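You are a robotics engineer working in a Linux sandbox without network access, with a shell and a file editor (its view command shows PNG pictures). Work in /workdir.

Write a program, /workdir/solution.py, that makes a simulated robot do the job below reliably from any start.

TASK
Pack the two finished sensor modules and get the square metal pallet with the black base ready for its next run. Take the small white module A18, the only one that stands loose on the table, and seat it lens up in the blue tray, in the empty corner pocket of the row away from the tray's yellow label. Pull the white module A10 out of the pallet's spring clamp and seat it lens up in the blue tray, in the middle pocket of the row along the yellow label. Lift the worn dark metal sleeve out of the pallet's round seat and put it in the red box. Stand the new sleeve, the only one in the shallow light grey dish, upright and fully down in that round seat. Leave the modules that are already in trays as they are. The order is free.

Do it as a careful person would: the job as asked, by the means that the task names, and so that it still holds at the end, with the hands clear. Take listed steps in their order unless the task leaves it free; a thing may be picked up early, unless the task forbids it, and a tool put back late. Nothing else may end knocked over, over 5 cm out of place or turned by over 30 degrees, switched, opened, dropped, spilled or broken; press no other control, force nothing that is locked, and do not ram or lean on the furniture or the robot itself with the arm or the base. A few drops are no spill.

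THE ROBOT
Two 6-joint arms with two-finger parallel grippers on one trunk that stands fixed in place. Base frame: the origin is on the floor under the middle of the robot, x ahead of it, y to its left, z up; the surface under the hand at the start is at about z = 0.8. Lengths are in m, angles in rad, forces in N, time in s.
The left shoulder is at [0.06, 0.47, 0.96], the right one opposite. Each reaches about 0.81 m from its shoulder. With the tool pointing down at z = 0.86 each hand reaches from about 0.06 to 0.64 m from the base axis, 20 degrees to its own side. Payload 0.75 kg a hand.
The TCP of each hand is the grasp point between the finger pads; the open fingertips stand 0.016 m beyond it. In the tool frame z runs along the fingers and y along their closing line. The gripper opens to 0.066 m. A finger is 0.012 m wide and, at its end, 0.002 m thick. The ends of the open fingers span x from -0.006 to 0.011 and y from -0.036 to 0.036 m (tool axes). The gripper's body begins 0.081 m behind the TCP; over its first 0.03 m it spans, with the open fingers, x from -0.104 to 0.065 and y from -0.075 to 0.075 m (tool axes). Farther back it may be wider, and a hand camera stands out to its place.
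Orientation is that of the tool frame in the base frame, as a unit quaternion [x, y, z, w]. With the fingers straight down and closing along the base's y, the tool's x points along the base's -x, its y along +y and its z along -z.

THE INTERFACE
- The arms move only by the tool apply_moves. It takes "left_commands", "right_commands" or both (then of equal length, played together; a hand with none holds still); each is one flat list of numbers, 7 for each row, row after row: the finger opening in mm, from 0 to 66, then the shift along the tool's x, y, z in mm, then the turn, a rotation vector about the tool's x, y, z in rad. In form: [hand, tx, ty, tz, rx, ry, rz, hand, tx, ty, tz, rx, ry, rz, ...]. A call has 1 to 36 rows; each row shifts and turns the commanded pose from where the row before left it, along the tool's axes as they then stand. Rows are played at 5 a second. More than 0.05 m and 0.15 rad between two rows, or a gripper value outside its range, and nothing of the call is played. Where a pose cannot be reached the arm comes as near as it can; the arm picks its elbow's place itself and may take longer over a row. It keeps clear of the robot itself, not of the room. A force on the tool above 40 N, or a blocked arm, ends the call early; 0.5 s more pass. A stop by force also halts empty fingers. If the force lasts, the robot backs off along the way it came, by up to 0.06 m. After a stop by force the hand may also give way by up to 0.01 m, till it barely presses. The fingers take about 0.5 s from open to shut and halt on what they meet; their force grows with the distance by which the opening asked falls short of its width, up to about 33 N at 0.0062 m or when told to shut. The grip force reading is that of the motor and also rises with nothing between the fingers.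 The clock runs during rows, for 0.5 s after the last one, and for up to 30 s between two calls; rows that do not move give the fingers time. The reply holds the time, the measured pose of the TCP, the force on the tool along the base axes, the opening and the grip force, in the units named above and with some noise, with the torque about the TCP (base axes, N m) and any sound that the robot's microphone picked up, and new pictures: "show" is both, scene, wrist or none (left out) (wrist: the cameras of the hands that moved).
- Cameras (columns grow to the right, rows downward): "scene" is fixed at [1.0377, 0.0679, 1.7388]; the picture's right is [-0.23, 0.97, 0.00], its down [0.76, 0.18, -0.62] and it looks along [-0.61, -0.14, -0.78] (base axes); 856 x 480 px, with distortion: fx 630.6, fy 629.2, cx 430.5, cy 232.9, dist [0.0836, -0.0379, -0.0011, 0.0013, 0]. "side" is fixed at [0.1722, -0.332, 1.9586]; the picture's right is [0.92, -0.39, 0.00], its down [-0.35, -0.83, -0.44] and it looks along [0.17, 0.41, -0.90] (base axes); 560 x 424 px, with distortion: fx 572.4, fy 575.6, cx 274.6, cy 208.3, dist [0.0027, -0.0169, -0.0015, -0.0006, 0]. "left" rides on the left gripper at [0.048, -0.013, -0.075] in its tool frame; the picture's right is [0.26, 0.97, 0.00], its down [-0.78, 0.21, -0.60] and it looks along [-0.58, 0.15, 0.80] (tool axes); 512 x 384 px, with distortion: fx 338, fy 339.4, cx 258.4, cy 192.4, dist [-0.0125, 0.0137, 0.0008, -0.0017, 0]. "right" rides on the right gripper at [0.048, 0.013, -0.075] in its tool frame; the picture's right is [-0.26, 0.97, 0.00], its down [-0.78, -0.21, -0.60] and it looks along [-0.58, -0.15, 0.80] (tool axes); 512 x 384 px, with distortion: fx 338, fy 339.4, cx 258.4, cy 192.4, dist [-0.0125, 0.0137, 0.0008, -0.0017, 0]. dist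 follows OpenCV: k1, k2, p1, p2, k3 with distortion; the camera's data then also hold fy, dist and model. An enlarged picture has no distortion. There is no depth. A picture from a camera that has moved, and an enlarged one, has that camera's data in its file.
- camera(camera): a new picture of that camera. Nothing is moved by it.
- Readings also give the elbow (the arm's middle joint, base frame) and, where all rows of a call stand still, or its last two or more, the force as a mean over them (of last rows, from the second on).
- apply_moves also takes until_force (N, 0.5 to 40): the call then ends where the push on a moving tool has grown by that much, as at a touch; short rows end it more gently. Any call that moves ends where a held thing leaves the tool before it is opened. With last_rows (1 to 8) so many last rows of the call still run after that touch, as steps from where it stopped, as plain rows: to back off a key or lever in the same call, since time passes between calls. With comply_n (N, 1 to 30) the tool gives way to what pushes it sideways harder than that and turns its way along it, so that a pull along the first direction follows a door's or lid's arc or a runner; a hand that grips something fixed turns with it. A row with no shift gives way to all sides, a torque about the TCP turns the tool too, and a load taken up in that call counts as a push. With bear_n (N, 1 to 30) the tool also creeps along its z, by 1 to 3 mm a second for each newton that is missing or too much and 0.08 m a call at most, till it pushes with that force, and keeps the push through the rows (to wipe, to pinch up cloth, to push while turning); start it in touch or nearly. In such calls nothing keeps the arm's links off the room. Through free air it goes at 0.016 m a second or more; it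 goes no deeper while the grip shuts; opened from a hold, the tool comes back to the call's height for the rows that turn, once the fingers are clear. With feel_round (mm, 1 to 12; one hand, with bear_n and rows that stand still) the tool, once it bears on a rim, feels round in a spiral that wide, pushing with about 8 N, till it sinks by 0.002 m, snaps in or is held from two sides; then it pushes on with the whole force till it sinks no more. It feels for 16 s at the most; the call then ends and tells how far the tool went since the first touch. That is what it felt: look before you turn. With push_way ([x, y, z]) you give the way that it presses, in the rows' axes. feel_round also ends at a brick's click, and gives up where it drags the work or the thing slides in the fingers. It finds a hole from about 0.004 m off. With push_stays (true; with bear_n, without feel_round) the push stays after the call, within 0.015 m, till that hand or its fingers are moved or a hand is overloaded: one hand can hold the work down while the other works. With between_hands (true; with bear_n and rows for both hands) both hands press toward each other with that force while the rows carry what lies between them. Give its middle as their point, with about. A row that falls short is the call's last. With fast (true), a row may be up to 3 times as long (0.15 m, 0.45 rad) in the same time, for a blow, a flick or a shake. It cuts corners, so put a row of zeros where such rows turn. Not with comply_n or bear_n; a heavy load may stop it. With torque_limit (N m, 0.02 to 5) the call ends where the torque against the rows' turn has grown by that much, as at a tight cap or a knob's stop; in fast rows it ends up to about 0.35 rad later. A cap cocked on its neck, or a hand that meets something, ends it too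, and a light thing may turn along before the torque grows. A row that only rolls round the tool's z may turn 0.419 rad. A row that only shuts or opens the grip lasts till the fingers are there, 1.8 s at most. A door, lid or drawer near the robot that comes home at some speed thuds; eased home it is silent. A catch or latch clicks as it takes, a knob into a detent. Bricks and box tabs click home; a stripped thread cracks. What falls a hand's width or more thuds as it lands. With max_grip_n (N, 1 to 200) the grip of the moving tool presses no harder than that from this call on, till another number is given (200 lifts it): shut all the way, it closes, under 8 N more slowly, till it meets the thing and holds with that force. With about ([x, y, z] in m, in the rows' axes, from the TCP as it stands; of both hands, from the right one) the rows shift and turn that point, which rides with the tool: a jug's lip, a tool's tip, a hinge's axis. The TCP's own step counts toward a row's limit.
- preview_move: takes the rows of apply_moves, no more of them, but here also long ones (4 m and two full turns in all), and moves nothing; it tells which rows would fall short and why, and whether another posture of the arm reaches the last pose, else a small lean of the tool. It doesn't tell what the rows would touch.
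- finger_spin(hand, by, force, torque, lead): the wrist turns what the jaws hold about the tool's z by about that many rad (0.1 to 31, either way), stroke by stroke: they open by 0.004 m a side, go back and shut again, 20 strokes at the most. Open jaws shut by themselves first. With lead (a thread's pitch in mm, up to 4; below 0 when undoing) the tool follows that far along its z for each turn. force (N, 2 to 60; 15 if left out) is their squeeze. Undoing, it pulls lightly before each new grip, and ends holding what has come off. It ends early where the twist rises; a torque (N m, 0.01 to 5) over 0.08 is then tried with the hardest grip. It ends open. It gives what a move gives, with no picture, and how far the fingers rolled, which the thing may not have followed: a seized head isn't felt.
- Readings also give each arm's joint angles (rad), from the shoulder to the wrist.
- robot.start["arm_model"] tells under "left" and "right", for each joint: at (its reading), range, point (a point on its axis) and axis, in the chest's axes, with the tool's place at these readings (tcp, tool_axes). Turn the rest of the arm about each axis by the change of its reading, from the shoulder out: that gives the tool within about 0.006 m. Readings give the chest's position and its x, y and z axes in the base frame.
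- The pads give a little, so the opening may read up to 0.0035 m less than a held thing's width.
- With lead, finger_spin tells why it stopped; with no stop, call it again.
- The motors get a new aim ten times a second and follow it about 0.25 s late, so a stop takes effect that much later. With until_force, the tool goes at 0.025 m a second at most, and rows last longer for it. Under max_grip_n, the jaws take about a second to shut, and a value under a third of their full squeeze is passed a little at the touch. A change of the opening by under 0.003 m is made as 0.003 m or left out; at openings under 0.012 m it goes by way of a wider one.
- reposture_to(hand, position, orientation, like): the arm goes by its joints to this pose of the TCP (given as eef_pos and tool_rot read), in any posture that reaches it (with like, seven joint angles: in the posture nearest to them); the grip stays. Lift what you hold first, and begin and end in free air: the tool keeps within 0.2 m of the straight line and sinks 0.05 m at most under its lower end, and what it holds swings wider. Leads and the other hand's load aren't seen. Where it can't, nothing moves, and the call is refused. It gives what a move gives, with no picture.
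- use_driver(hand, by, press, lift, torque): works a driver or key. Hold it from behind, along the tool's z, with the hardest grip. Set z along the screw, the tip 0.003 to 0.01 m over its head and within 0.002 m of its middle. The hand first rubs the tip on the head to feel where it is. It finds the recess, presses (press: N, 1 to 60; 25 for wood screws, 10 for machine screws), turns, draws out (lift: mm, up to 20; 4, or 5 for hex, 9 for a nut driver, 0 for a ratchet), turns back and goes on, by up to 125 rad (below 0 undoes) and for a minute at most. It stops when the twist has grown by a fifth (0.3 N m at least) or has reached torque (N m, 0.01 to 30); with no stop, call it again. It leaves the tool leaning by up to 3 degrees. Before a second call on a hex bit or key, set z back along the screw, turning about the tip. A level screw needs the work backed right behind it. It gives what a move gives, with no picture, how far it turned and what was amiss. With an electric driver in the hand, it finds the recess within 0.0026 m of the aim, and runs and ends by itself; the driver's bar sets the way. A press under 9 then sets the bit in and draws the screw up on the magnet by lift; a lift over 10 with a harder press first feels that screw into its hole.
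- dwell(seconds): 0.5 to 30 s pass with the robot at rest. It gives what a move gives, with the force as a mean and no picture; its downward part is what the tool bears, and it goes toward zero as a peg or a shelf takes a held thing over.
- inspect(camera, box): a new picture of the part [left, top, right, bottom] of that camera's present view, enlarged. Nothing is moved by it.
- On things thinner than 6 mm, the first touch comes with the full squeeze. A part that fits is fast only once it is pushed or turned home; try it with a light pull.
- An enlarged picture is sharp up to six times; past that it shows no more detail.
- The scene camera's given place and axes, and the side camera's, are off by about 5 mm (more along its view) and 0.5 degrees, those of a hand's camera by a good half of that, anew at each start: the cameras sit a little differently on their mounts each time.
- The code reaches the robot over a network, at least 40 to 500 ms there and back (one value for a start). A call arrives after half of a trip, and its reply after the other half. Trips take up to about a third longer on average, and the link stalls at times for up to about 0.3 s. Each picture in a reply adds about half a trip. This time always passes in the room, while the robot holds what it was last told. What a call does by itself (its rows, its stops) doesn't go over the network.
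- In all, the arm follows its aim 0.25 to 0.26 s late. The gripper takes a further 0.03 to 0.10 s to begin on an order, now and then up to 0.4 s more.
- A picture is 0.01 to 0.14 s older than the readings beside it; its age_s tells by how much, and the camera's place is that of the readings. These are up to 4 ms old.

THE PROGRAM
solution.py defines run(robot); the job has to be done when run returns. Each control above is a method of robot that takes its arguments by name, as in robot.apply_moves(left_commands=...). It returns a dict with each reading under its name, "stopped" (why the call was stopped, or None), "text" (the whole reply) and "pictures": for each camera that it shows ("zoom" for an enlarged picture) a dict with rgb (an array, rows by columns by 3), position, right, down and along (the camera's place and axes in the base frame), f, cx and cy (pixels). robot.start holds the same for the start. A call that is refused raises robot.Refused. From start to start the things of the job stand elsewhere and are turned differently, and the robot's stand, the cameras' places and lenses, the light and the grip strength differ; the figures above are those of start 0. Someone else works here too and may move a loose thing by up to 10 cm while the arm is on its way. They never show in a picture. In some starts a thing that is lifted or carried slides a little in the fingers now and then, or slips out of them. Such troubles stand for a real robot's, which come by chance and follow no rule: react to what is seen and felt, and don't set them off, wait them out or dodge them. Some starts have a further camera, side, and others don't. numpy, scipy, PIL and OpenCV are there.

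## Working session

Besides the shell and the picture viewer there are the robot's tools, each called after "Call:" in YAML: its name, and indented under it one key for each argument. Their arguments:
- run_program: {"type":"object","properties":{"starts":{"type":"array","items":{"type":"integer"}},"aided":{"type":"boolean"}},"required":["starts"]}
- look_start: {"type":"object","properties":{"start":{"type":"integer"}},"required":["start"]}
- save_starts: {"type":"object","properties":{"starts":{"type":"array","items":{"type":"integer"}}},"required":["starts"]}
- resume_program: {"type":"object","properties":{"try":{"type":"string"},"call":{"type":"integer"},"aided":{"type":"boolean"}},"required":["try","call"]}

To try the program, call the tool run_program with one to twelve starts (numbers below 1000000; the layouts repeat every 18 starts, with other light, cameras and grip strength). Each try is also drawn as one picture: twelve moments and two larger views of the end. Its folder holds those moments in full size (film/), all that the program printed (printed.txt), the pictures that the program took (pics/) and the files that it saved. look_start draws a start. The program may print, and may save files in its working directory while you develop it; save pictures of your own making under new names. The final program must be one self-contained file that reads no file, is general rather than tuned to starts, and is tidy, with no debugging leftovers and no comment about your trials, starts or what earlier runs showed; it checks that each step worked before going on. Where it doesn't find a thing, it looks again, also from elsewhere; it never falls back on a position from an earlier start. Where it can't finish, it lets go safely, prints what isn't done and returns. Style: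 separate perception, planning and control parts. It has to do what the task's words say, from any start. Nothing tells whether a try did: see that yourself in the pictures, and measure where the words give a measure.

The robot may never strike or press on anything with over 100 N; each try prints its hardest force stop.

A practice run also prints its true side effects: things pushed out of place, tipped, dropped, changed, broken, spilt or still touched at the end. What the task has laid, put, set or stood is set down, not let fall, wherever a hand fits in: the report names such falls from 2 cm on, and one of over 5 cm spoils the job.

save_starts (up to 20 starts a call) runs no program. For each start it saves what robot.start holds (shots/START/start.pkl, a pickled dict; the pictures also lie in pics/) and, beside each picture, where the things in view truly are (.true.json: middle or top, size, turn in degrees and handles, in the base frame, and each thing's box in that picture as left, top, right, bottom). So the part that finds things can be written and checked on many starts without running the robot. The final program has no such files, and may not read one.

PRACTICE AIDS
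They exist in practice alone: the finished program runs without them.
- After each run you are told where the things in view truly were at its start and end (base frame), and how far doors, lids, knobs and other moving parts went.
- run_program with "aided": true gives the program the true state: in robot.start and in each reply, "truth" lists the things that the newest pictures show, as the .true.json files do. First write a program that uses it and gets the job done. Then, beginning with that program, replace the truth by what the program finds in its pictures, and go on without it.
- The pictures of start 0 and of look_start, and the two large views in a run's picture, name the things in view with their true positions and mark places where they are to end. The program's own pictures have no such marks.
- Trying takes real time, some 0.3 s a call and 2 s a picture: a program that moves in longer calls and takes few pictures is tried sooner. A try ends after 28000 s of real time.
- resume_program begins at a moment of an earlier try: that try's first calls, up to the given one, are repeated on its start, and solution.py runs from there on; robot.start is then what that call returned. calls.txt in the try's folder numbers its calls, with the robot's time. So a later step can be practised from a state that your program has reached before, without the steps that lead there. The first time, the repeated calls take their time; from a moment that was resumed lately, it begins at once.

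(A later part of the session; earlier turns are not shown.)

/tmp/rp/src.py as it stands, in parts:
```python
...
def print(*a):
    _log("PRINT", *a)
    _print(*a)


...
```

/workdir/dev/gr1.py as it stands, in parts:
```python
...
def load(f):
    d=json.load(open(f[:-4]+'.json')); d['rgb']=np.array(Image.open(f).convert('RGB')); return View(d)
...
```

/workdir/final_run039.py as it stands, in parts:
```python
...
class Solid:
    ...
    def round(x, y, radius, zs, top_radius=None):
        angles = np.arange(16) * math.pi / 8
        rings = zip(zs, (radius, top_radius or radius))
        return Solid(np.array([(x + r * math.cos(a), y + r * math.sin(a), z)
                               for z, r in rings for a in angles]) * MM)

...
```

View /workdir/runs/039_start233/film.png

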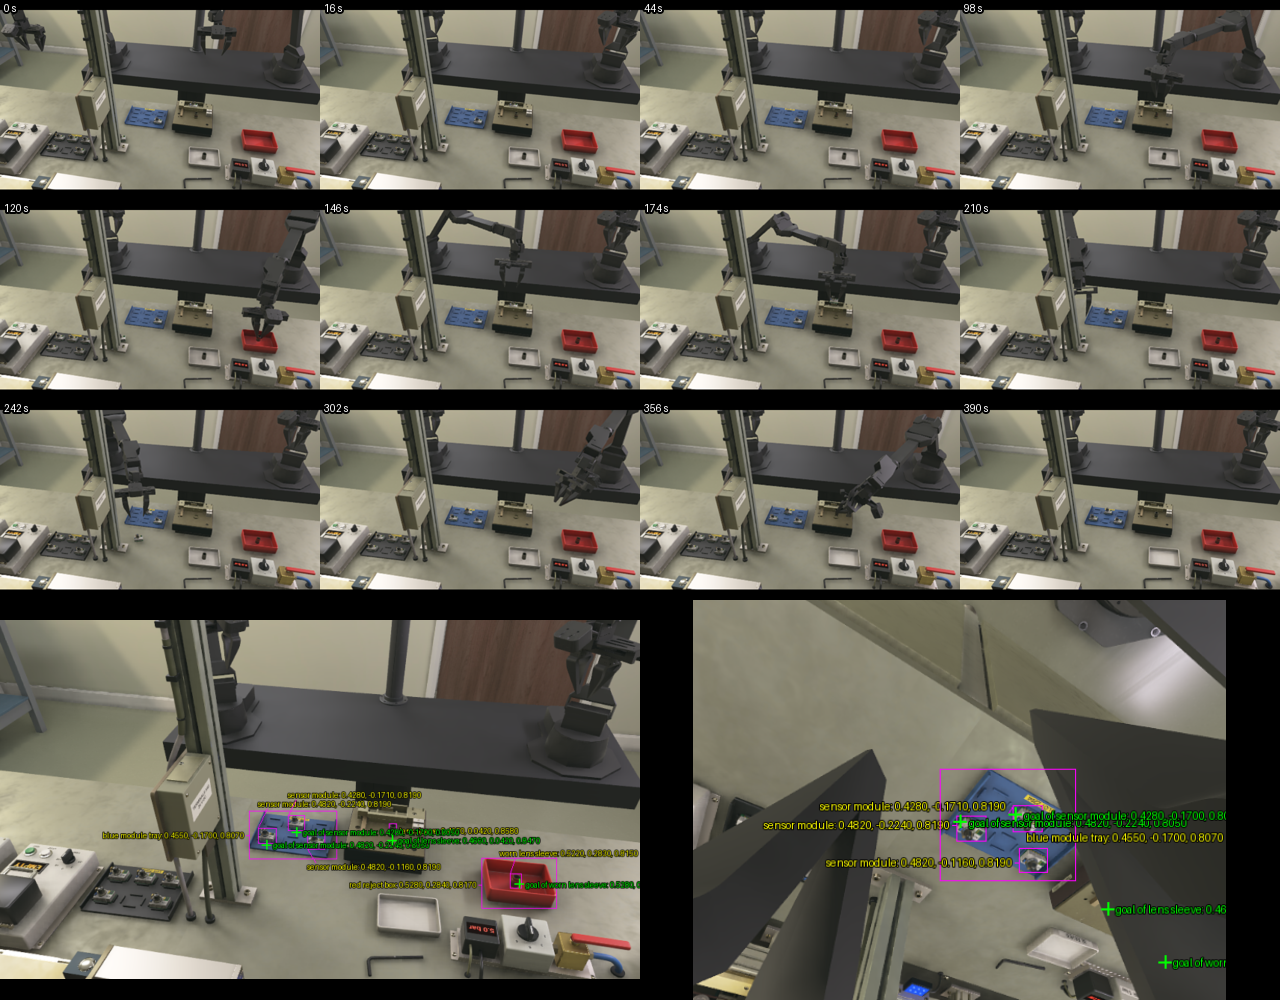

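Call:
run_program:
  starts: [236,237,238,239,240,241,242,243,244,245,246,247]

```text
start 236: the program ran to its end; ended at 359 s after 97 calls; force stops 0; side effects: none; picture: runs/040_start236/film.png
truly, at the start (base frame, m): sensor module middle [0.517, -0.031, 0.814], turned 176.0 degrees; blue module tray back right pocket top [0.369, -0.124, 0.805], turned -90.0 degrees; sensor module middle [0.302, 0.126, 0.872], turned -90.0 degrees; blue module tray front middle pocket top [0.315, -0.07, 0.805], turned -90.0 degrees; worn lens sleeve middle [0.353, 0.142, 0.858], turned -90.0 degrees; red reject box middle [0.418, 0.42, 0.817], turned 123.0 degrees; lens sleeve middle [0.527, 0.185, 0.815], turned -90.0 degrees; round pallet seat top [0.353, 0.142, 0.847], turned -90.0 degrees; sensor module middle [0.369, -0.016, 0.819], turned -90.0 degrees; blue module tray middle [0.342, -0.07, 0.807], turned -90.0 degrees; nest jaw middle [0.312, 0.095, 0.852], slid to 0.0004 (shut 0.0, open 0.006); workpiece pallet middle [0.332, 0.13, 0.835], turned -90.0 degrees; sensor module middle [0.529, -0.269, 0.819], turned -89.0 degrees; sensor module middle [0.583, -0.267, 0.819], turned -89.0 degrees; sensor module middle [0.53, -0.323, 0.819], turned -89.0 degrees; sleeve dish middle [0.527, 0.185, 0.808], turned -86.0 degrees
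truly, at the end (base frame, m): sensor module middle [0.368, -0.123, 0.819], turned 90.0 degrees; blue module tray back right pocket top [0.368, -0.122, 0.805], turned -90.0 degrees; sensor module middle [0.315, -0.068, 0.819], turned 90.0 degrees; blue module tray front middle pocket top [0.315, -0.068, 0.805], turned -90.0 degrees; worn lens sleeve middle [0.415, 0.418, 0.815], turned -83.0 degrees; red reject box middle [0.418, 0.42, 0.817], turned 123.0 degrees; lens sleeve middle [0.352, 0.142, 0.858], turned -88.0 degrees; round pallet seat top [0.353, 0.142, 0.847], turned -90.0 degrees; workpiece pallet middle [0.332, 0.13, 0.835], turned -90.0 degrees; nest jaw middle [0.312, 0.095, 0.852], slid to -0.0 (shut 0.0, open 0.006); trim dial middle [0.55, -0.468, 0.849], turned to 0.0 degrees (shut -90.0, open 90.0); sensor module middle [0.531, -0.377, 0.819], turned -89.0 degrees; pressure knob middle [0.585, 0.37, 0.866], turned to 0.0 degrees (shut -90.0, open 45.0); sensor module middle [0.53, -0.323, 0.819], turned -89.0 degrees; sensor module middle [0.529, -0.269, 0.819], turned -89.0 degrees; air valve lever middle [0.585, 0.471, 0.865], turned to 0.0 degrees (shut 0.0, open 90.0)
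truly, parts that move: nest jaw slides from 0 (shut) to 6 (open) mm: 0.4 at the start, -0 to 0.5 on the way, -0 at the end; trim dial turns from -90 (shut) to 90 (open) degrees: 0 at the start, 0 to 0 on the way, 0 at the end; pressure knob turns from -90 (shut) to 45 (open) degrees: 0 at the start, 0 to 0 on the way, 0 at the end; store button slides from 0 (shut) to 3 (open) mm: -0 at the start, -0 to -0 on the way, -0 at the end; air valve lever turns from 0 (shut) to 90 (open) degrees: 0 at the start, 0 to 0 on the way, 0 at the end; alcohol dispenser dish slides from 0 (shut) to 5 (open) mm: -0 at the start, -0 to -0 on the way, -0 at the end

start 237: the program ran to its end; ended at 325 s after 83 calls; force stops 0; side effects: none; picture: runs/040_start237/film.png
truly, at the start (base frame, m): sensor module middle [0.484, -0.002, 0.814], turned 19.0 degrees; blue module tray back right pocket top [0.327, -0.124, 0.805], turned -90.0 degrees; sensor module middle [0.26, 0.126, 0.872], turned -90.0 degrees; blue module tray front middle pocket top [0.273, -0.07, 0.805], turned -90.0 degrees; worn lens sleeve middle [0.311, 0.142, 0.858], turned -90.0 degrees; red reject box middle [0.317, 0.416, 0.817], turned 7.0 degrees; lens sleeve middle [0.485, 0.185, 0.815], turned -90.0 degrees; round pallet seat top [0.311, 0.142, 0.847], turned -90.0 degrees; pressure knob middle [0.535, 0.37, 0.866], turned to 0.0 degrees (shut -90.0, open 45.0); nest jaw middle [0.27, 0.095, 0.852], slid to 0.0004 (shut 0.0, open 0.006); air valve lever middle [0.535, 0.471, 0.865], turned to 0.0 degrees (shut 0.0, open 90.0); sensor module middle [0.327, -0.016, 0.819], turned -90.0 degrees; blue module tray middle [0.3, -0.07, 0.807], turned -90.0 degrees; workpiece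 pallet middle [0.29, 0.13, 0.835], turned -90.0 degrees; alcohol dispenser dish middle [0.515, 0.6, 0.863], slid to -0.0 (shut 0.0, open 0.005); sleeve dish middle [0.485, 0.185, 0.808], turned -86.0 degrees
truly, at the end (base frame, m): sensor module middle [0.326, -0.125, 0.819], turned -90.0 degrees; blue module tray back right pocket top [0.327, -0.124, 0.805], turned -90.0 degrees; sensor module middle [0.273, -0.071, 0.819], turned -91.0 degrees; blue module tray front middle pocket top [0.273, -0.07, 0.805], turned -90.0 degrees; worn lens sleeve middle [0.315, 0.415, 0.815], turned -44.0 degrees; red reject box middle [0.317, 0.416, 0.817], turned 7.0 degrees; lens sleeve middle [0.311, 0.142, 0.858], turned -91.0 degrees; round pallet seat top [0.311, 0.142, 0.847], turned -90.0 degrees; pressure knob middle [0.535, 0.37, 0.866], turned to 0.0 degrees (shut -90.0, open 45.0); trim dial middle [0.5, -0.468, 0.849], turned to 0.0 degrees (shut -90.0, open 90.0); workpiece pallet middle [0.29, 0.13, 0.835], turned -90.0 degrees; sensor module middle [0.489, -0.377, 0.819], turned -89.0 degrees; air valve lever middle [0.535, 0.471, 0.865], turned to 0.0 degrees (shut 0.0, open 90.0); sensor module middle [0.488, -0.323, 0.819], turned -89.0 degrees; nest jaw middle [0.27, 0.095, 0.852], slid to -0.0 (shut 0.0, open 0.006); store button middle [0.492, -0.522, 0.843], slid to -0.0 (shut 0.0, open 0.003)
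truly, parts that move: pressure knob turns from -90 (shut) to 45 (open) degrees: 0 at the start, 0 to 0 on the way, 0 at the end; nest jaw slides from 0 (shut) to 6 (open) mm: 0.4 at the start, -0 to 0.5 on the way, -0 at the end; air valve lever turns from 0 (shut) to 90 (open) degrees: 0 at the start, 0 to 0 on the way, 0 at the end; alcohol dispenser dish slides from 0 (shut) to 5 (open) mm: -0 at the start, -0 to -0 on the way, -0 at the end; trim dial turns from -90 (shut) to 90 (open) degrees: 0 at the start, 0 to 0 on the way, 0 at the end; store button slides from 0 (shut) to 3 (open) mm: -0 at the start, -0 to -0 on the way, -0 at the end

start 238: the program ran to its end; ended at 406 s after 104 calls; force stops 0; side effects: none; picture: runs/040_start238/film.png
truly, at the start (base frame, m): sensor module middle [0.45, 0.037, 0.814], turned -74.0 degrees; blue module tray back right pocket top [0.363, -0.124, 0.805], turned -90.0 degrees; sensor module middle [0.296, 0.126, 0.872], turned -90.0 degrees; blue module tray front middle pocket top [0.309, -0.07, 0.805], turned -90.0 degrees; worn lens sleeve middle [0.347, 0.142, 0.858], turned -90.0 degrees; red reject box middle [0.334, 0.365, 0.817], turned -112.0 degrees; lens sleeve middle [0.521, 0.185, 0.815], turned -90.0 degrees; round pallet seat top [0.347, 0.142, 0.847], turned -90.0 degrees; sensor module middle [0.363, -0.016, 0.819], turned -90.0 degrees; nest jaw middle [0.306, 0.095, 0.852], slid to 0.0004 (shut 0.0, open 0.006); blue module tray middle [0.336, -0.07, 0.807], turned -90.0 degrees; workpiece pallet middle [0.326, 0.13, 0.835], turned -90.0 degrees; sleeve dish middle [0.521, 0.185, 0.808], turned -86.0 degrees; hex key middle [0.626, 0.17, 0.802], turned -78.0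 degrees; black module tray middle [0.551, -0.322, 0.807], turned -89.0 degrees; pressure knob middle [0.585, 0.37, 0.866], turned to 0.0 degrees (shut -90.0, open 45.0)
truly, at the end (base frame, m): sensor module middle [0.36, -0.124, 0.819], turned 89.0 degrees; blue module tray back right pocket top [0.36, -0.124, 0.805], turned -91.0 degrees; sensor module middle [0.307, -0.07, 0.819], turned 90.0 degrees; blue module tray front middle pocket top [0.306, -0.07, 0.805], turned -91.0 degrees; worn lens sleeve middle [0.329, 0.364, 0.815], turned -66.0 degrees; red reject box middle [0.334, 0.365, 0.817], turned -112.0 degrees; lens sleeve middle [0.346, 0.142, 0.858], turned -135.0 degrees; round pallet seat top [0.347, 0.142, 0.847], turned -90.0 degrees; workpiece pallet middle [0.326, 0.13, 0.835], turned -90.0 degrees; nest jaw middle [0.306, 0.095, 0.852], slid to -0.0 (shut 0.0, open 0.006); trim dial middle [0.55, -0.468, 0.849], turned to 0.0 degrees (shut -90.0, open 90.0); sensor module middle [0.524, -0.323, 0.819], turned -89.0 degrees; pressure knob middle [0.585, 0.37, 0.866], turned to 0.0 degrees (shut -90.0, open 45.0); air valve lever middle [0.585, 0.471, 0.865], turned to 0.0 degrees (shut 0.0, open 90.0); sensor module middle [0.523, -0.269, 0.819], turned -89.0 degrees; black module tray middle [0.551, -0.322, 0.807], turned -89.0 degrees
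truly, parts that move: nest jaw slides from 0 (shut) to 6 (open) mm: 0.4 at the start, -0 to 0.5 on the way, -0 at the end; pressure knob turns from -90 (shut) to 45 (open) degrees: 0 at the start, 0 to 0 on the way, 0 at the end; air valve lever turns from 0 (shut) to 90 (open) degrees: 0 at the start, 0 to 0 on the way, 0 at the end; alcohol dispenser dish slides from 0 (shut) to 5 (open) mm: -0 at the start, -0 to -0 on the way, -0 at the end; trim dial turns from -90 (shut) to 90 (open) degrees: 0 at the start, 0 to 0 on the way, 0 at the end

start 239: the program ran to its end; ended at 515 s after 151 calls; force stops 0; side effects: none; picture: runs/040_start239/film.png
truly, at the start (base frame, m): sensor module middle [0.575, 0.077, 0.814], turned 3.0 degrees; blue module tray back right pocket top [0.425, -0.124, 0.805], turned -90.0 degrees; sensor module middle [0.358, 0.126, 0.872], turned -90.0 degrees; blue module tray front middle pocket top [0.371, -0.07, 0.805], turned -90.0 degrees; worn lens sleeve middle [0.409, 0.142, 0.858], turned -90.0 degrees; red reject box middle [0.312, 0.339, 0.817], turned -100.0 degrees; lens sleeve middle [0.583, 0.185, 0.815], turned -90.0 degrees; round pallet seat top [0.409, 0.142, 0.847], turned -90.0 degrees; nest jaw middle [0.368, 0.095, 0.852], slid to 0.0004 (shut 0.0, open 0.006); workpiece pallet middle [0.388, 0.13, 0.835], turned -90.0 degrees; blue module tray middle [0.398, -0.07, 0.807], turned -90.0 degrees; sensor module middle [0.425, -0.016, 0.819], turned -90.0 degrees; pressure knob middle [0.535, 0.37, 0.866], turned to 0.0 degrees (shut -90.0, open 45.0); air valve lever middle [0.535, 0.471, 0.865], turned to 0.0 degrees (shut 0.0, open 90.0); sleeve dish middle [0.583, 0.185, 0.808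], turned -86.0 degrees; sensor module middle [0.585, -0.269, 0.819], turned -88.0 degrees
truly, at the end (base frame, m): sensor module middle [0.42, -0.128, 0.819], turned 91.0 degrees; blue module tray back right pocket top [0.421, -0.128, 0.805], turned -90.0 degrees; sensor module middle [0.368, -0.074, 0.819], turned -91.0 degrees; blue module tray front middle pocket top [0.367, -0.074, 0.805], turned -90.0 degrees; worn lens sleeve middle [0.307, 0.34, 0.815], turned -125.0 degrees; red reject box middle [0.312, 0.339, 0.817], turned -100.0 degrees; lens sleeve middle [0.408, 0.142, 0.858], turned -83.0 degrees; round pallet seat top [0.409, 0.142, 0.847], turned -90.0 degrees; pressure knob middle [0.535, 0.37, 0.866], turned to 0.0 degrees (shut -90.0, open 45.0); trim dial middle [0.5, -0.468, 0.849], turned to 0.0 degrees (shut -90.0, open 90.0); air valve lever middle [0.535, 0.471, 0.865], turned to 0.0 degrees (shut 0.0, open 90.0); store button middle [0.492, -0.522, 0.843], slid to -0.0 (shut 0.0, open 0.003); workpiece pallet middle [0.388, 0.13, 0.835], turned -90.0 degrees; nest jaw middle [0.368, 0.095, 0.852], slid to -0.0 (shut 0.0, open 0.006); test button middle [0.492, -0.555, 0.843], slid to -0.0 (shut 0.0, open 0.003); alcohol dispenser dish middle [0.515, 0.6, 0.863], slid to -0.0 (shut 0.0, open 0.005)
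truly, parts that move: nest jaw slides from 0 (shut) to 6 (open) mm: 0.4 at the start, -0 to 0.5 on the way, -0 at the end; pressure knob turns from -90 (shut) to 45 (open) degrees: 0 at the start, 0 to 0 on the way, 0 at the end; air valve lever turns from 0 (shut) to 90 (open) degrees: 0 at the start, 0 to 0 on the way, 0 at the end; alcohol dispenser dish slides from 0 (shut) to 5 (open) mm: -0 at the start, -0 to -0 on the way, -0 at the end; trim dial turns from -90 (shut) to 90 (open) degrees: 0 at the start, 0 to 0 on the way, 0 at the end; store button slides from 0 (shut) to 3 (open) mm: -0 at the start, -0 to -0 on the way, -0 at the end; test button slides from 0 (shut) to 3 (open) mm: -0 at the start, -0 to -0 on the way, -0 at the end; right spares door turns from 0 (shut) to 110 (open) degrees: 0 at the start, 0 to 0 on the way, 0 at the end
A10 is not where it was

start 240: the program ran to its end; ended at 335 s after 92 calls; force stops 0; side effects: none; picture: runs/040_start240/film.png
truly, at the start (base frame, m): sensor module middle [0.493, -0.086, 0.814], turned 79.0 degrees; blue module tray back right pocket top [0.348, -0.074, 0.805], turned -90.0 degrees; sensor module middle [0.281, 0.176, 0.872], turned -90.0 degrees; blue module tray front middle pocket top [0.294, -0.02, 0.805], turned -90.0 degrees; worn lens sleeve middle [0.332, 0.192, 0.858], turned -90.0 degrees; red reject box middle [0.363, 0.466, 0.817], turned 84.0 degrees; lens sleeve middle [0.506, 0.235, 0.815], turned -90.0 degrees; round pallet seat top [0.332, 0.192, 0.847], turned -90.0 degrees; nest jaw middle [0.291, 0.145, 0.852], slid to 0.0004 (shut 0.0, open 0.006); sensor module middle [0.348, 0.034, 0.819], turned -90.0 degrees; blue module tray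 middle [0.321, -0.02, 0.807], turned -90.0 degrees; workpiece pallet middle [0.311, 0.18, 0.835], turned -90.0 degrees; pressure knob middle [0.585, 0.42, 0.866], turned to 0.0 degrees (shut -90.0, open 45.0); sleeve dish middle [0.506, 0.235, 0.808], turned -86.0 degrees; air valve lever middle [0.585, 0.521, 0.865], turned to 0.0 degrees (shut 0.0, open 90.0); hex key middle [0.611, 0.22, 0.802], turned -78.0 degrees
truly, at the end (base frame, m): sensor module middle [0.348, -0.075, 0.819], turned 90.0 degrees; blue module tray back right pocket top [0.348, -0.074, 0.805], turned -90.0 degrees; sensor module middle [0.294, -0.019, 0.819], turned -90.0 degrees; blue module tray front middle pocket top [0.294, -0.02, 0.805], turned -90.0 degrees; worn lens sleeve middle [0.359, 0.465, 0.815], turned 25.0 degrees; red reject box middle [0.363, 0.466, 0.817], turned 84.0 degrees; lens sleeve middle [0.332, 0.192, 0.858], turned -90.0 degrees; round pallet seat top [0.332, 0.192, 0.847], turned -90.0 degrees; workpiece pallet middle [0.311, 0.18, 0.835], turned -90.0 degrees; nest jaw middle [0.291, 0.145, 0.852], slid to -0.0 (shut 0.0, open 0.006); sensor module middle [0.51, -0.327, 0.819], turned -88.0 degrees; trim dial middle [0.55, -0.418, 0.849], turned to 0.0 degrees (shut -90.0, open 90.0); sensor module middle [0.509, -0.273, 0.819], turned -88.0 degrees; store button middle [0.542, -0.472, 0.843], slid to -0.0 (shut 0.0, open 0.003); pressure knob middle [0.585, 0.42, 0.866], turned to 0.0 degrees (shut -90.0, open 45.0); test button middle [0.542, -0.505, 0.843], slid to -0.0 (shut 0.0, open 0.003)
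truly, parts that move: nest jaw slides from 0 (shut) to 6 (open) mm: 0.4 at the start, -0 to 0.9 on the way, -0 at the end; pressure knob turns from -90 (shut) to 45 (open) degrees: 0 at the start, 0 to 0 on the way, 0 at the end; air valve lever turns from 0 (shut) to 90 (open) degrees: 0 at the start, 0 to 0 on the way, 0 at the end; trim dial turns from -90 (shut) to 90 (open) degrees: 0 at the start, 0 to 0 on the way, 0 at the end; store button slides from 0 (shut) to 3 (open) mm: -0 at the start, -0 to -0 on the way, -0 at the end; test button slides from 0 (shut) to 3 (open) mm: -0 at the start, -0 to -0 on the way, -0 at the end; alcohol dispenser dish slides from 0 (shut) to 5 (open) mm: -0 at the start, -0 to -0 on the way, -0 at the end
A18 is not where it was

start 241: the program ran to its end; ended at 532 s after 156 calls; force stops 0; side effects: none; picture: runs/040_start241/film.png
truly, at the start (base frame, m): sensor module middle [0.602, 0.033, 0.814], turned -109.0 degrees; blue module tray back right pocket top [0.522, -0.124, 0.805], turned -90.0 degrees; sensor module middle [0.455, 0.126, 0.872], turned -90.0 degrees; blue module tray front middle pocket top [0.468, -0.07, 0.805], turned -90.0 degrees; worn lens sleeve middle [0.506, 0.142, 0.858], turned -90.0 degrees; red reject box middle [0.379, 0.405, 0.817], turned 142.0 degrees; lens sleeve middle [0.68, 0.185, 0.815], turned -90.0 degrees; round pallet seat top [0.506, 0.142, 0.847], turned -90.0 degrees; blue module tray middle [0.495, -0.07, 0.807], turned -90.0 degrees; nest jaw middle [0.465, 0.095, 0.852], slid to 0.0004 (shut 0.0, open 0.006); sensor module middle [0.522, -0.016, 0.819], turned -90.0 degrees; workpiece pallet middle [0.485, 0.13, 0.835], turned -90.0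 degrees; sensor module middle [0.682, -0.269, 0.819], turned -89.0 degrees
truly, at the end (base frame, m): sensor module middle [0.521, -0.124, 0.819], turned -90.0 degrees; blue module tray back right pocket top [0.522, -0.124, 0.805], turned -90.0 degrees; sensor module middle [0.468, -0.07, 0.819], turned -90.0 degrees; blue module tray front middle pocket top [0.468, -0.07, 0.805], turned -90.0 degrees; worn lens sleeve middle [0.375, 0.404, 0.815], turned -76.0 degrees; red reject box middle [0.379, 0.405, 0.817], turned 142.0 degrees; lens sleeve middle [0.506, 0.141, 0.858], turned -79.0 degrees; round pallet seat top [0.506, 0.142, 0.847], turned -90.0 degrees; nest jaw middle [0.465, 0.095, 0.852], slid to -0.0 (shut 0.0, open 0.006); workpiece pallet middle [0.485, 0.13, 0.835], turned -90.0 degrees; trim dial middle [0.6, -0.468, 0.849], turned to 0.0 degrees (shut -90.0, open 90.0); pressure knob middle [0.635, 0.37, 0.866], turned to 0.0 degrees (shut -90.0, open 45.0); store button middle [0.592, -0.522, 0.843], slid to -0.0 (shut 0.0, open 0.003)
truly, parts that move: nest jaw slides from 0 (shut) to 6 (open) mm: 0.4 at the start, -0 to 0.5 on the way, -0 at the end; pressure knob turns from -90 (shut) to 45 (open) degrees: 0 at the start, 0 to 0 on the way, 0 at the end; trim dial turns from -90 (shut) to 90 (open) degrees: 0 at the start, 0 to 0 on the way, 0 at the end; air valve lever turns from 0 (shut) to 90 (open) degrees: 0 at the start, 0 to 0 on the way, 0 at the end; alcohol dispenser dish slides from 0 (shut) to 5 (open) mm: -0 at the start, -0 to -0 on the way, -0 at the end; right spares door turns from 0 (shut) to 110 (open) degrees: 0 at the start, 0 to 0 on the way, 0 at the end; store button slides from 0 (shut) to 3 (open) mm: -0 at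 the start, -0 to -0 on the way, -0 at the end
A10 is not where it was

start 242: the program ran to its end; ended at 392 s after 107 calls; force stops 0; side effects: none; picture: runs/040_start242/film.png
truly, at the start (base frame, m): sensor module middle [0.576, -0.017, 0.814], turned -140.0 degrees; blue module tray back right pocket top [0.347, -0.124, 0.805], turned -90.0 degrees; sensor module middle [0.28, 0.126, 0.872], turned -90.0 degrees; blue module tray front middle pocket top [0.293, -0.07, 0.805], turned -90.0 degrees; worn lens sleeve middle [0.331, 0.142, 0.858], turned -90.0 degrees; red reject box middle [0.414, 0.36, 0.817], turned 171.0 degrees; lens sleeve middle [0.505, 0.185, 0.815], turned -90.0 degrees; round pallet seat top [0.331, 0.142, 0.847], turned -90.0 degrees; sensor module middle [0.347, -0.016, 0.819], turned -90.0 degrees; blue module tray middle [0.32, -0.07, 0.807], turned -90.0 degrees; nest jaw middle [0.29, 0.095, 0.852], slid to 0.0004 (shut 0.0, open 0.006); workpiece pallet middle [0.31, 0.13, 0.835], turned -90.0 degrees; sensor module middle [0.507, -0.269, 0.819], turned -88.0 degrees; sleeve dish middle [0.505, 0.185, 0.808], turned -86.0 degrees; sensor module middle [0.561, -0.267, 0.819], turned -88.0 degrees; pressure knob middle [0.585, 0.37, 0.866], turned to 0.0 degrees (shut -90.0, open 45.0)
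truly, at the end (base frame, m): sensor module middle [0.346, -0.124, 0.819], turned -90.0 degrees; blue module tray back right pocket top [0.347, -0.124, 0.805], turned -90.0 degrees; sensor module middle [0.293, -0.069, 0.819], turned 90.0 degrees; blue module tray front middle pocket top [0.293, -0.07, 0.805], turned -90.0 degrees; worn lens sleeve middle [0.41, 0.36, 0.815], turned -54.0 degrees; red reject box middle [0.414, 0.36, 0.817], turned 171.0 degrees; lens sleeve middle [0.33, 0.142, 0.858], turned -104.0 degrees; round pallet seat top [0.331, 0.142, 0.847], turned -90.0 degrees; workpiece pallet middle [0.31, 0.13, 0.835], turned -90.0 degrees; nest jaw middle [0.29, 0.095, 0.852], slid to -0.0 (shut 0.0, open 0.006); sensor module middle [0.509, -0.377, 0.819], turned -88.0 degrees; sensor module middle [0.508, -0.323, 0.819], turned -88.0 degrees; trim dial middle [0.55, -0.468, 0.849], turned to 0.0 degrees (shut -90.0, open 90.0); sensor module middle [0.507, -0.269, 0.819], turned -88.0 degrees; pressure knob middle [0.585, 0.37, 0.866], turned to 0.0 degrees (shut -90.0, open 45.0); store button middle [0.542, -0.522, 0.843], slid to -0.0 (shut 0.0, open 0.003)
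truly, parts that move: nest jaw slides from 0 (shut) to 6 (open) mm: 0.4 at the start, -0 to 0.5 on the way, -0 at the end; pressure knob turns from -90 (shut) to 45 (open) degrees: 0 at the start, 0 to 0 on the way, 0 at the end; trim dial turns from -90 (shut) to 90 (open) degrees: 0 at the start, 0 to 0 on the way, 0 at the end; air valve lever turns from 0 (shut) to 90 (open) degrees: 0 at the start, 0 to 0 on the way, 0 at the end; store button slides from 0 (shut) to 3 (open) mm: -0 at the start, -0 to -0 on the way, -0 at the end; alcohol dispenser dish slides from 0 (shut) to 5 (open) mm: -0 at the start, -0 to -0 on the way, -0 at the end

start 243: the program ran to its end; ended at 396 s after 114 calls; force stops 0; side effects: none; picture: runs/040_start243/film.png
truly, at the start (base frame, m): sensor module middle [0.491, 0.049, 0.814], turned -72.0 degrees; blue module tray back right pocket top [0.391, -0.124, 0.805], turned -90.0 degrees; sensor module middle [0.324, 0.126, 0.872], turned -90.0 degrees; blue module tray front middle pocket top [0.337, -0.07, 0.805], turned -90.0 degrees; worn lens sleeve middle [0.375, 0.142, 0.858], turned -90.0 degrees; red reject box middle [0.408, 0.352, 0.817], turned -95.0 degrees; lens sleeve middle [0.549, 0.185, 0.815], turned -90.0 degrees; round pallet seat top [0.375, 0.142, 0.847], turned -90.0 degrees; sensor module middle [0.391, -0.016, 0.819], turned -90.0 degrees; nest jaw middle [0.334, 0.095, 0.852], slid to 0.0004 (shut 0.0, open 0.006); blue module tray middle [0.364, -0.07, 0.807], turned -90.0 degrees; workpiece pallet middle [0.354, 0.13, 0.835], turned -90.0 degrees; pressure knob middle [0.535, 0.37, 0.866], turned to 0.0 degrees (shut -90.0, open 45.0); sensor module middle [0.551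, -0.269, 0.819], turned -89.0 degrees; sleeve dish middle [0.549, 0.185, 0.808], turned -86.0 degrees; sensor module middle [0.605, -0.267, 0.819], turned -89.0 degrees
truly, at the end (base frame, m): sensor module middle [0.387, -0.123, 0.819], turned -90.0 degrees; blue module tray back right pocket top [0.386, -0.124, 0.805], turned -91.0 degrees; sensor module middle [0.334, -0.069, 0.819], turned -91.0 degrees; blue module tray front middle pocket top [0.333, -0.069, 0.805], turned -91.0 degrees; worn lens sleeve middle [0.405, 0.351, 0.815], turned -121.0 degrees; red reject box middle [0.408, 0.352, 0.817], turned -95.0 degrees; lens sleeve middle [0.374, 0.141, 0.858], turned -91.0 degrees; round pallet seat top [0.375, 0.142, 0.847], turned -90.0 degrees; trim dial middle [0.5, -0.468, 0.849], turned to 0.0 degrees (shut -90.0, open 90.0); pressure knob middle [0.535, 0.37, 0.866], turned to 0.0 degrees (shut -90.0, open 45.0); air valve lever middle [0.535, 0.471, 0.865], turned to 0.0 degrees (shut 0.0, open 90.0); store button middle [0.492, -0.522, 0.843], slid to -0.0 (shut 0.0, open 0.003); workpiece pallet middle [0.354, 0.13, 0.835], turned -90.0 degrees; nest jaw middle [0.334, 0.095, 0.852], slid to -0.0 (shut 0.0, open 0.006); sensor module middle [0.553, -0.377, 0.819], turned -89.0 degrees; alcohol dispenser dish middle [0.515, 0.6, 0.863], slid to -0.0 (shut 0.0, open 0.005)
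truly, parts that move: nest jaw slides from 0 (shut) to 6 (open) mm: 0.4 at the start, -0 to 0.5 on the way, -0 at the end; pressure knob turns from -90 (shut) to 45 (open) degrees: 0 at the start, 0 to 0 on the way, 0 at the end; air valve lever turns from 0 (shut) to 90 (open) degrees: 0 at the start, 0 to 0 on the way, 0 at the end; trim dial turns from -90 (shut) to 90 (open) degrees: 0 at the start, 0 to 0 on the way, 0 at the end; store button slides from 0 (shut) to 3 (open) mm: -0 at the start, -0 to -0 on the way, -0 at the end; alcohol dispenser dish slides from 0 (shut) to 5 (open) mm: -0 at the start, -0 to -0 on the way, -0 at the end
the right hand does not settle

start 244: the program ran to its end; ended at 486 s after 134 calls; force stops 1, the hardest at 40 N; side effects: none; picture: runs/040_start244/film.png
truly, at the start (base frame, m): sensor module middle [0.564, 0.072, 0.814], turned 140.0 degrees; blue module tray back right pocket top [0.441, -0.124, 0.805], turned -90.0 degrees; sensor module middle [0.374, 0.126, 0.872], turned -90.0 degrees; blue module tray front middle pocket top [0.387, -0.07, 0.805], turned -90.0 degrees; worn lens sleeve middle [0.425, 0.142, 0.858], turned -90.0 degrees; red reject box middle [0.312, 0.386, 0.817], turned 145.0 degrees; lens sleeve middle [0.599, 0.185, 0.815], turned -90.0 degrees; round pallet seat top [0.425, 0.142, 0.847], turned -90.0 degrees; nest jaw middle [0.384, 0.095, 0.852], slid to 0.0004 (shut 0.0, open 0.006); workpiece pallet middle [0.404, 0.13, 0.835], turned -90.0 degrees; blue module tray middle [0.414, -0.07, 0.807], turned -90.0 degrees; sensor module middle [0.441, -0.016, 0.819], turned -90.0 degrees; pressure knob middle [0.535, 0.37, 0.866], turned to 0.0 degrees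 (shut -90.0, open 45.0); sleeve dish middle [0.599, 0.185, 0.808], turned -86.0 degrees; air valve lever middle [0.535, 0.471, 0.865], turned to 0.0 degrees (shut 0.0, open 90.0); sensor module middle [0.601, -0.269, 0.819], turned -89.0 degrees
truly, at the end (base frame, m): sensor module middle [0.441, -0.124, 0.819], turned -90.0 degrees; blue module tray back right pocket top [0.441, -0.124, 0.805], turned -90.0 degrees; sensor module middle [0.386, -0.07, 0.819], turned -90.0 degrees; blue module tray front middle pocket top [0.387, -0.07, 0.805], turned -90.0 degrees; worn lens sleeve middle [0.309, 0.386, 0.815], turned -62.0 degrees; red reject box middle [0.312, 0.386, 0.817], turned 145.0 degrees; lens sleeve middle [0.425, 0.141, 0.858], turned -76.0 degrees; round pallet seat top [0.425, 0.142, 0.847], turned -90.0 degrees; trim dial middle [0.5, -0.468, 0.849], turned to 0.0 degrees (shut -90.0, open 90.0); pressure knob middle [0.535, 0.37, 0.866], turned to 0.0 degrees (shut -90.0, open 45.0); air valve lever middle [0.535, 0.471, 0.865], turned to 0.0 degrees (shut 0.0, open 90.0); store button middle [0.492, -0.522, 0.843], slid to -0.0 (shut 0.0, open 0.003); workpiece pallet middle [0.404, 0.13, 0.835], turned -90.0 degrees; nest jaw middle [0.384, 0.095, 0.852], slid to -0.0 (shut 0.0, open 0.006); alcohol dispenser dish middle [0.515, 0.6, 0.863], slid to -0.0 (shut 0.0, open 0.005); alcohol dispenser middle [0.515, 0.6, 0.827], turned -90.0 degrees
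truly, parts that move: nest jaw slides from 0 (shut) to 6 (open) mm: 0.4 at the start, -0 to 0.5 on the way, -0 at the end; pressure knob turns from -90 (shut) to 45 (open) degrees: 0 at the start, 0 to 0 on the way, 0 at the end; air valve lever turns from 0 (shut) to 90 (open) degrees: 0 at the start, 0 to 0 on the way, 0 at the end; alcohol dispenser dish slides from 0 (shut) to 5 (open) mm: -0 at the start, -0 to -0 on the way, -0 at the end; tester hood turns from 0 (shut) to 105 (open) degrees: -0 at the start, -0 to -0 on the way, -0 at the end; trim dial turns from -90 (shut) to 90 (open) degrees: 0 at the start, 0 to 0 on the way, 0 at the end; pallet stopper slides from 0 (shut) to 12 (open) mm: -0 at the start, -0 to -0 on the way, -0 at the end; store button slides from 0 (shut) to 3 (open) mm: -0 at the start, -0 to -0 on the way, -0 at the end
A18 is not where it was
the left arm did not get there (stopped in row 9 (left hand): the force on the tool passed its limit at 40 N (the readings are from after the stop); the commanded pose is now the measured one)

start 245: the program ran to its end; ended at 408 s after 106 calls; force stops 0; side effects: none; picture: runs/040_start245/film.png
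truly, at the start (base frame, m): sensor module middle [0.657, -0.156, 0.814], turned -63.0 degrees; blue module tray back right pocket top [0.436, -0.324, 0.805], turned -90.0 degrees; sensor module middle [0.369, -0.074, 0.872], turned -90.0 degrees; blue module tray front middle pocket top [0.382, -0.27, 0.805], turned -90.0 degrees; worn lens sleeve middle [0.42, -0.058, 0.858], turned -90.0 degrees; red reject box middle [0.458, 0.133, 0.817], turned -34.0 degrees; lens sleeve middle [0.594, -0.015, 0.815], turned -90.0 degrees; round pallet seat top [0.42, -0.058, 0.847], turned -90.0 degrees; sensor module middle [0.436, -0.216, 0.819], turned -90.0 degrees; nest jaw middle [0.379, -0.105, 0.852], slid to 0.0004 (shut 0.0, open 0.006); blue module tray middle [0.409, -0.27, 0.807], turned -90.0 degrees; workpiece pallet middle [0.399, -0.07, 0.835], turned -90.0 degrees; sensor module middle [0.596, -0.469, 0.819], turned -88.0 degrees; sleeve dish middle [0.594, -0.015, 0.808], turned -86.0 degrees; pressure knob middle [0.585, 0.17, 0.866], turned to 0.0 degrees (shut -90.0, open 45.0); sensor module middle [0.65, -0.467, 0.819], turned -88.0 degrees
truly, at the end (base frame, m): sensor module middle [0.437, -0.325, 0.819], turned -91.0 degrees; blue module tray back right pocket top [0.436, -0.324, 0.805], turned -90.0 degrees; sensor module middle [0.383, -0.27, 0.819], turned -90.0 degrees; blue module tray front middle pocket top [0.382, -0.27, 0.805], turned -90.0 degrees; worn lens sleeve middle [0.453, 0.132, 0.815], turned -66.0 degrees; red reject box middle [0.458, 0.133, 0.817], turned -34.0 degrees; lens sleeve middle [0.419, -0.059, 0.858], turned -27.0 degrees; round pallet seat top [0.42, -0.058, 0.847], turned -90.0 degrees; blue module tray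 middle [0.409, -0.27, 0.807], turned -90.0 degrees; sensor module middle [0.436, -0.216, 0.819], turned -90.0 degrees; alcohol dispenser dish middle [0.565, 0.4, 0.863], slid to -0.0 (shut 0.0, open 0.005); nest jaw middle [0.379, -0.105, 0.852], slid to -0.0 (shut 0.0, open 0.006); alcohol dispenser middle [0.565, 0.4, 0.827], turned -90.0 degrees; air valve lever middle [0.585, 0.271, 0.865], turned to 0.0 degrees (shut 0.0, open 90.0); foam cleaning sponge middle [0.56, 0.48, 0.813]; workpiece pallet middle [0.399, -0.07, 0.835], turned -90.0 degrees
truly, parts that move: nest jaw slides from 0 (shut) to 6 (open) mm: 0.4 at the start, -0 to 0.6 on the way, -0 at the end; pressure knob turns from -90 (shut) to 45 (open) degrees: 0 at the start, 0 to 0 on the way, 0 at the end; alcohol dispenser dish slides from 0 (shut) to 5 (open) mm: -0 at the start, -0 to -0 on the way, -0 at the end; air valve lever turns from 0 (shut) to 90 (open) degrees: 0 at the start, 0 to 0 on the way, 0 at the end; parts scale tare button slides from 0 (shut) to 2 (open) mm: -0 at the start, -0 to -0 on the way, -0 at the end; pallet stopper slides from 0 (shut) to 12 (open) mm: -0 at the start, -0 to -0 on the way, -0 at the end
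new is not where it was

start 246: the program ran to its end; ended at 396 s after 115 calls; force stops 0; side effects: none; picture: runs/040_start246/film.png
truly, at the start (base frame, m): sensor module middle [0.411, 0.008, 0.814], turned 11.0 degrees; blue module tray back right pocket top [0.316, -0.124, 0.805], turned -90.0 degrees; sensor module middle [0.249, 0.126, 0.872], turned -90.0 degrees; blue module tray front middle pocket top [0.262, -0.07, 0.805], turned -90.0 degrees; worn lens sleeve middle [0.3, 0.142, 0.858], turned -90.0 degrees; red reject box middle [0.389, 0.359, 0.817], turned 4.0 degrees; lens sleeve middle [0.474, 0.185, 0.815], turned -90.0 degrees; round pallet seat top [0.3, 0.142, 0.847], turned -90.0 degrees; sensor module middle [0.316, -0.016, 0.819], turned -90.0 degrees; blue module tray middle [0.289, -0.07, 0.807], turned -90.0 degrees; nest jaw middle [0.259, 0.095, 0.852], slid to 0.0004 (shut 0.0, open 0.006); pressure knob middle [0.535, 0.37, 0.866], turned to 0.0 degrees (shut -90.0, open 45.0); workpiece pallet middle [0.279, 0.13, 0.835], turned -90.0 degrees; sleeve dish middle [0.474, 0.185, 0.808], turned -86.0 degrees; air valve lever middle [0.535, 0.471, 0.865], turned to 0.0 degrees (shut 0.0, open 90.0); sensor module middle [0.476, -0.269, 0.819], turned -89.0 degrees
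truly, at the end (base frame, m): sensor module middle [0.316, -0.122, 0.819], turned 90.0 degrees; blue module tray back right pocket top [0.316, -0.122, 0.805], turned -90.0 degrees; sensor module middle [0.263, -0.069, 0.819], turned 90.0 degrees; blue module tray front middle pocket top [0.262, -0.068, 0.805], turned -90.0 degrees; worn lens sleeve middle [0.384, 0.358, 0.815], turned -55.0 degrees; red reject box middle [0.389, 0.359, 0.817], turned 4.0 degrees; lens sleeve middle [0.299, 0.143, 0.858], turned -119.0 degrees; round pallet seat top [0.3, 0.142, 0.847], turned -90.0 degrees; workpiece pallet middle [0.279, 0.13, 0.835], turned -90.0 degrees; pressure knob middle [0.535, 0.37, 0.866], turned to 0.0 degrees (shut -90.0, open 45.0); trim dial middle [0.5, -0.468, 0.849], turned to 0.0 degrees (shut -90.0, open 90.0); sensor module middle [0.478, -0.377, 0.819], turned -89.0 degrees; sensor module middle [0.477, -0.323, 0.819], turned -89.0 degrees; nest jaw middle [0.259, 0.095, 0.852], slid to -0.0 (shut 0.0, open 0.006); sensor module middle [0.476, -0.269, 0.819], turned -89.0 degrees; store button middle [0.492, -0.522, 0.843], slid to -0.0 (shut 0.0, open 0.003)
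truly, parts that move: nest jaw slides from 0 (shut) to 6 (open) mm: 0.4 at the start, -0 to 0.6 on the way, -0 at the end; pressure knob turns from -90 (shut) to 45 (open) degrees: 0 at the start, 0 to 0 on the way, 0 at the end; air valve lever turns from 0 (shut) to 90 (open) degrees: 0 at the start, 0 to 0 on the way, 0 at the end; trim dial turns from -90 (shut) to 90 (open) degrees: 0 at the start, 0 to 0 on the way, 0 at the end; store button slides from 0 (shut) to 3 (open) mm: -0 at the start, -0 to -0 on the way, -0 at the end
new is not where it was
the left hand does not settle

start 247: the program ran to its end; ended at 317 s after 86 calls; force stops 0; side effects: none; picture: runs/040_start247/film.png
truly, at the start (base frame, m): sensor module middle [0.427, -0.081, 0.814], turned 25.0 degrees; blue module tray back right pocket top [0.351, -0.174, 0.805], turned -90.0 degrees; sensor module middle [0.284, 0.076, 0.872], turned -90.0 degrees; blue module tray front middle pocket top [0.297, -0.12, 0.805], turned -90.0 degrees; worn lens sleeve middle [0.335, 0.092, 0.858], turned -90.0 degrees; red reject box middle [0.347, 0.353, 0.817], turned -57.0 degrees; lens sleeve middle [0.509, 0.135, 0.815], turned -90.0 degrees; round pallet seat top [0.335, 0.092, 0.847], turned -90.0 degrees; nest jaw middle [0.294, 0.045, 0.852], slid to 0.0004 (shut 0.0, open 0.006); workpiece pallet middle [0.314, 0.08, 0.835], turned -90.0 degrees; sensor module middle [0.351, -0.066, 0.819], turned -90.0 degrees; blue module tray middle [0.324, -0.12, 0.807], turned -90.0 degrees; sleeve dish middle [0.509, 0.135, 0.808], turned -86.0 degrees; pressure knob middle [0.585, 0.32, 0.866], turned to 0.0 degrees (shut -90.0, open 45.0); hex key middle [0.614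, 0.12, 0.802], turned -78.0 degrees; air valve lever middle [0.585, 0.421, 0.865], turned to 0.0 degrees (shut 0.0, open 90.0)
truly, at the end (base frame, m): sensor module middle [0.351, -0.174, 0.819], turned 90.0 degrees; blue module tray back right pocket top [0.351, -0.174, 0.805], turned -90.0 degrees; sensor module middle [0.297, -0.121, 0.819], turned 90.0 degrees; blue module tray front middle pocket top [0.297, -0.12, 0.805], turned -90.0 degrees; worn lens sleeve middle [0.342, 0.351, 0.815], turned -81.0 degrees; red reject box middle [0.347, 0.353, 0.817], turned -57.0 degrees; lens sleeve middle [0.334, 0.091, 0.858], turned -72.0 degrees; round pallet seat top [0.334, 0.091, 0.847], turned -90.0 degrees; sensor module middle [0.512, -0.373, 0.819], turned -89.0 degrees; sensor module middle [0.511, -0.319, 0.819], turned -89.0 degrees; sensor module middle [0.513, -0.427, 0.819], turned -89.0 degrees; blue module tray middle [0.324, -0.12, 0.807], turned -90.0 degrees; workpiece pallet middle [0.314, 0.079, 0.835], turned -90.0 degrees; air valve lever middle [0.585, 0.421, 0.865], turned to 0.0 degrees (shut 0.0, open 90.0); pressure knob middle [0.585, 0.32, 0.866], turned to 0.0 degrees (shut -90.0, open 45.0); black module tray middle [0.539, -0.372, 0.807], turned -89.0 degrees
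truly, parts that move: nest jaw slides from 0 (shut) to 6 (open) mm: 0.4 at the start, -0 to 0.6 on the way, -0 at the end; pressure knob turns from -90 (shut) to 45 (open) degrees: 0 at the start, 0 to 0 on the way, 0 at the end; air valve lever turns from 0 (shut) to 90 (open) degrees: 0 at the start, 0 to 0 on the way, 0 at the end; alcohol dispenser dish slides from 0 (shut) to 5 (open) mm: -0 at the start, -0 to -0 on the way, -0 at the end
```

```bash
cd /workdir; ls runs/040_start244; grep -n -i "stop" runs/040_start244/calls.txt | cut -c1-200; cat runs/040_start244/printed.txt | cut -c1-150; ls runs/040_start244/film; awk '{printf "%s:%s:%s ", $1,$2,substr($4,1,3)}' runs/040_start244/calls.txt | cut -c1-2000; echo; ls runs/040_start244/pics | grep png | sed 's/.png//' | tr '\n' ' '
```

```text
calls.txt
film
film.png
pics
printed.txt
solution.py
A18 is not where it was
the left arm did not get there (stopped in row 9 (left hand): the force on the tool passed its limit at 40 N (the readings are from after the stop); t
00_0s.png
01_22s.png
02_57s.png
03_87s.png
04_112s.png
05_145s.png
06_176s.png
07_231s.png
08_284s.png
09_354s.png
10_417s.png
11_486s.png
1:6.7:app 2:14.5:app 3:15.9:app 4:16.1:cam 5:16.2:cam 6:16.4:cam 7:16.5:cam 8:22.4:ins 9:32.5:ins 10:37.6:ins 11:41.5:ins 12:57.2:ins 13:58.6:ins 14:60.3:ins 15:67.2:app 16:72.7:app 17:76.0:app 18:79.0:app 19:81.8:app 20:83.4:app 21:86.7:app 22:93.5:app 23:96.6:app 24:99.1:app 25:101.6:app 26:104.4:app 27:106.1:app 28:109.4:app 29:112.0:app 30:118.2:app 31:122.0:app 32:125.7:app 33:128.4:app 34:131.4:app 35:134.4:app 36:136.3:app 37:140.0:app 38:145.3:app 39:148.6:app 40:152.0:app 41:154.2:app 42:156.4:app 43:158.7:app 44:160.7:app 45:162.9:app 46:166.7:app 47:175.6:app 48:176.8:app 49:183.4:app 50:186.9:app 51:189.9:app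 52:192.4:app 53:194.6:app 54:196.1:app 55:199.7:app 56:204.8:app 57:208.1:app 58:211.2:app 59:215.4:app 60:217.7:app 61:221.7:app 62:231.0:app 63:232.2:app 64:240.5:app 65:244.1:app 66:252.6:app 67:254.4:app 68:257.6:app 69:261.2:app 70:267.6:app 71:267.7:cam 72:268.5:ins 73:270.7:ins 74:275.9:app 75:284.2:app 76:287.2:app 77:296.2:app 78:299.2:app 79:301.8:app 80:304.7:app 81:307.3:app 82:309.0:app 83:312.4:app 84:317.0:app 85:322.4:app 86:325.6:app 87:328.0:app 88:331.1:app 89:333.3:app 90:335.5:app 91:337.7:app 92:339.8:app 93:341.4:app 94:344.8:app 95:354.2:app 96:355.4:app 97:362.2:app 98:366.8:app 99:370.2:app 100:373.1:app 101:375.6:app 102:377.1:app 103:380.6:app 104:392.8:app 105:396.8:app 106:400.8:app 107:403.6:app 108:406.5:app 109:409.2:app 110:412.6:app 111:416.9:app 112:418.9:app 113:422.6:app 114:431.4:app 115:432.4:app 116:438.9:app 117:442.4:app 118:445.6:app 119:448.6:app 120:451.1:app 121:452.9:app 122:456.3:app 123:461.9:app 124:465.2:app 125:467.7:app 126:471.2:app 127:473.3:app 128:476.6:app 129:483.5:app 130:483.6:cam 131:484.3:ins 132:484.7:ins 133:485.2:ins 134:485.7:ins 

000_left 000_right 000_scene 000_side 006_scene 007_side 008_left 009_right 010_zoom 012_zoom 014_zoom 016_zoom 017_zoom 019_zoom 020_zoom 023_left 025_left 026_left 028_left 029_left 030_left 032_left 034_left 035_left 037_left 038_left 040_left 041_left 044_left 046_left 047_left 049_left 050_left 051_left 053_left 054_left 055_left 057_left 063_left 064_left 066_left 070_right 071_right 073_right 074_right 075_right 076_right 077_right 079_right 080_right 081_right 083_right 084_right 085_right 090_left 093_left 094_left 098_scene 099_zoom 100_zoom 104_left 105_left 106_left 108_left 109_left 110_left 111_left 112_left 113_left 115_left 116_left 117_left 123_left 124_left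 125_left 129_right 130_right 131_right 132_right 134_right 135_right 136_right 139_right 140_right 141_right 142_right 143_right 144_right 145_right 147_right 148_right 151_left 153_left 154_left 155_left 156_left 157_left 158_left 159_left 160_left 162_left 163_left 164_left 165_left 167_scene 168_zoom 169_zoom 170_zoom 171_zoom 
```

```bash
cd /workdir && python3 - <<'EOF'
import cv2,json,numpy as np
d='runs/040_start244/'
names=['090_left','093_left','094_left','099_zoom','100_zoom','104_left','105_left','106_left','108_left','109_left','110_left']
ims=[]
for n in names:
    im=cv2.resize(cv2.imread(d+'pics/'+n+'.png'),(440,330)); j=json.load(open(d+'pics/'+n+'.json'))
    cv2.putText(im,n+' t=%s'%j.get('time_s',j.get('time','')),(5,20),0,0.6,(0,255,255),2); ims.append(im); print(n,np.round(j['position'],3),np.round(j['along'],2))
f=cv2.imread(d+'film/08_284s.png'); print(f.shape); ims.append(cv2.resize(f,(440,330)))
cv2.imwrite('v/m244.png',np.vstack([np.hstack(ims[k:k+4]) for k in range(0,12,4)]))
EOF
```

```text
090_left [0.558 0.169 1.047] [ 0.04  0.2  -0.98]
093_left [0.472 0.132 0.952] [ 0.73 -0.42 -0.54]
094_left [0.486 0.121 0.924] [ 0.72 -0.43 -0.54]
099_zoom [0.728 0.645 1.495] [-0.5  -0.58 -0.64]
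100_zoom [0.728 0.645 1.495] [-0.5  -0.58 -0.64]
104_left [ 0.371 -0.07   1.046] [ 0.13  0.16 -0.98]
105_left [0.427 0.089 0.968] [ 0.64 -0.38 -0.67]
106_left [0.449 0.08  0.939] [ 0.64 -0.38 -0.66]
108_left [0.45  0.081 0.934] [ 0.64 -0.38 -0.67]
109_left [0.454 0.076 0.905] [ 0.64 -0.38 -0.67]
110_left [0.456 0.073 0.887] [ 0.64 -0.38 -0.67]
(400, 640, 3)
```

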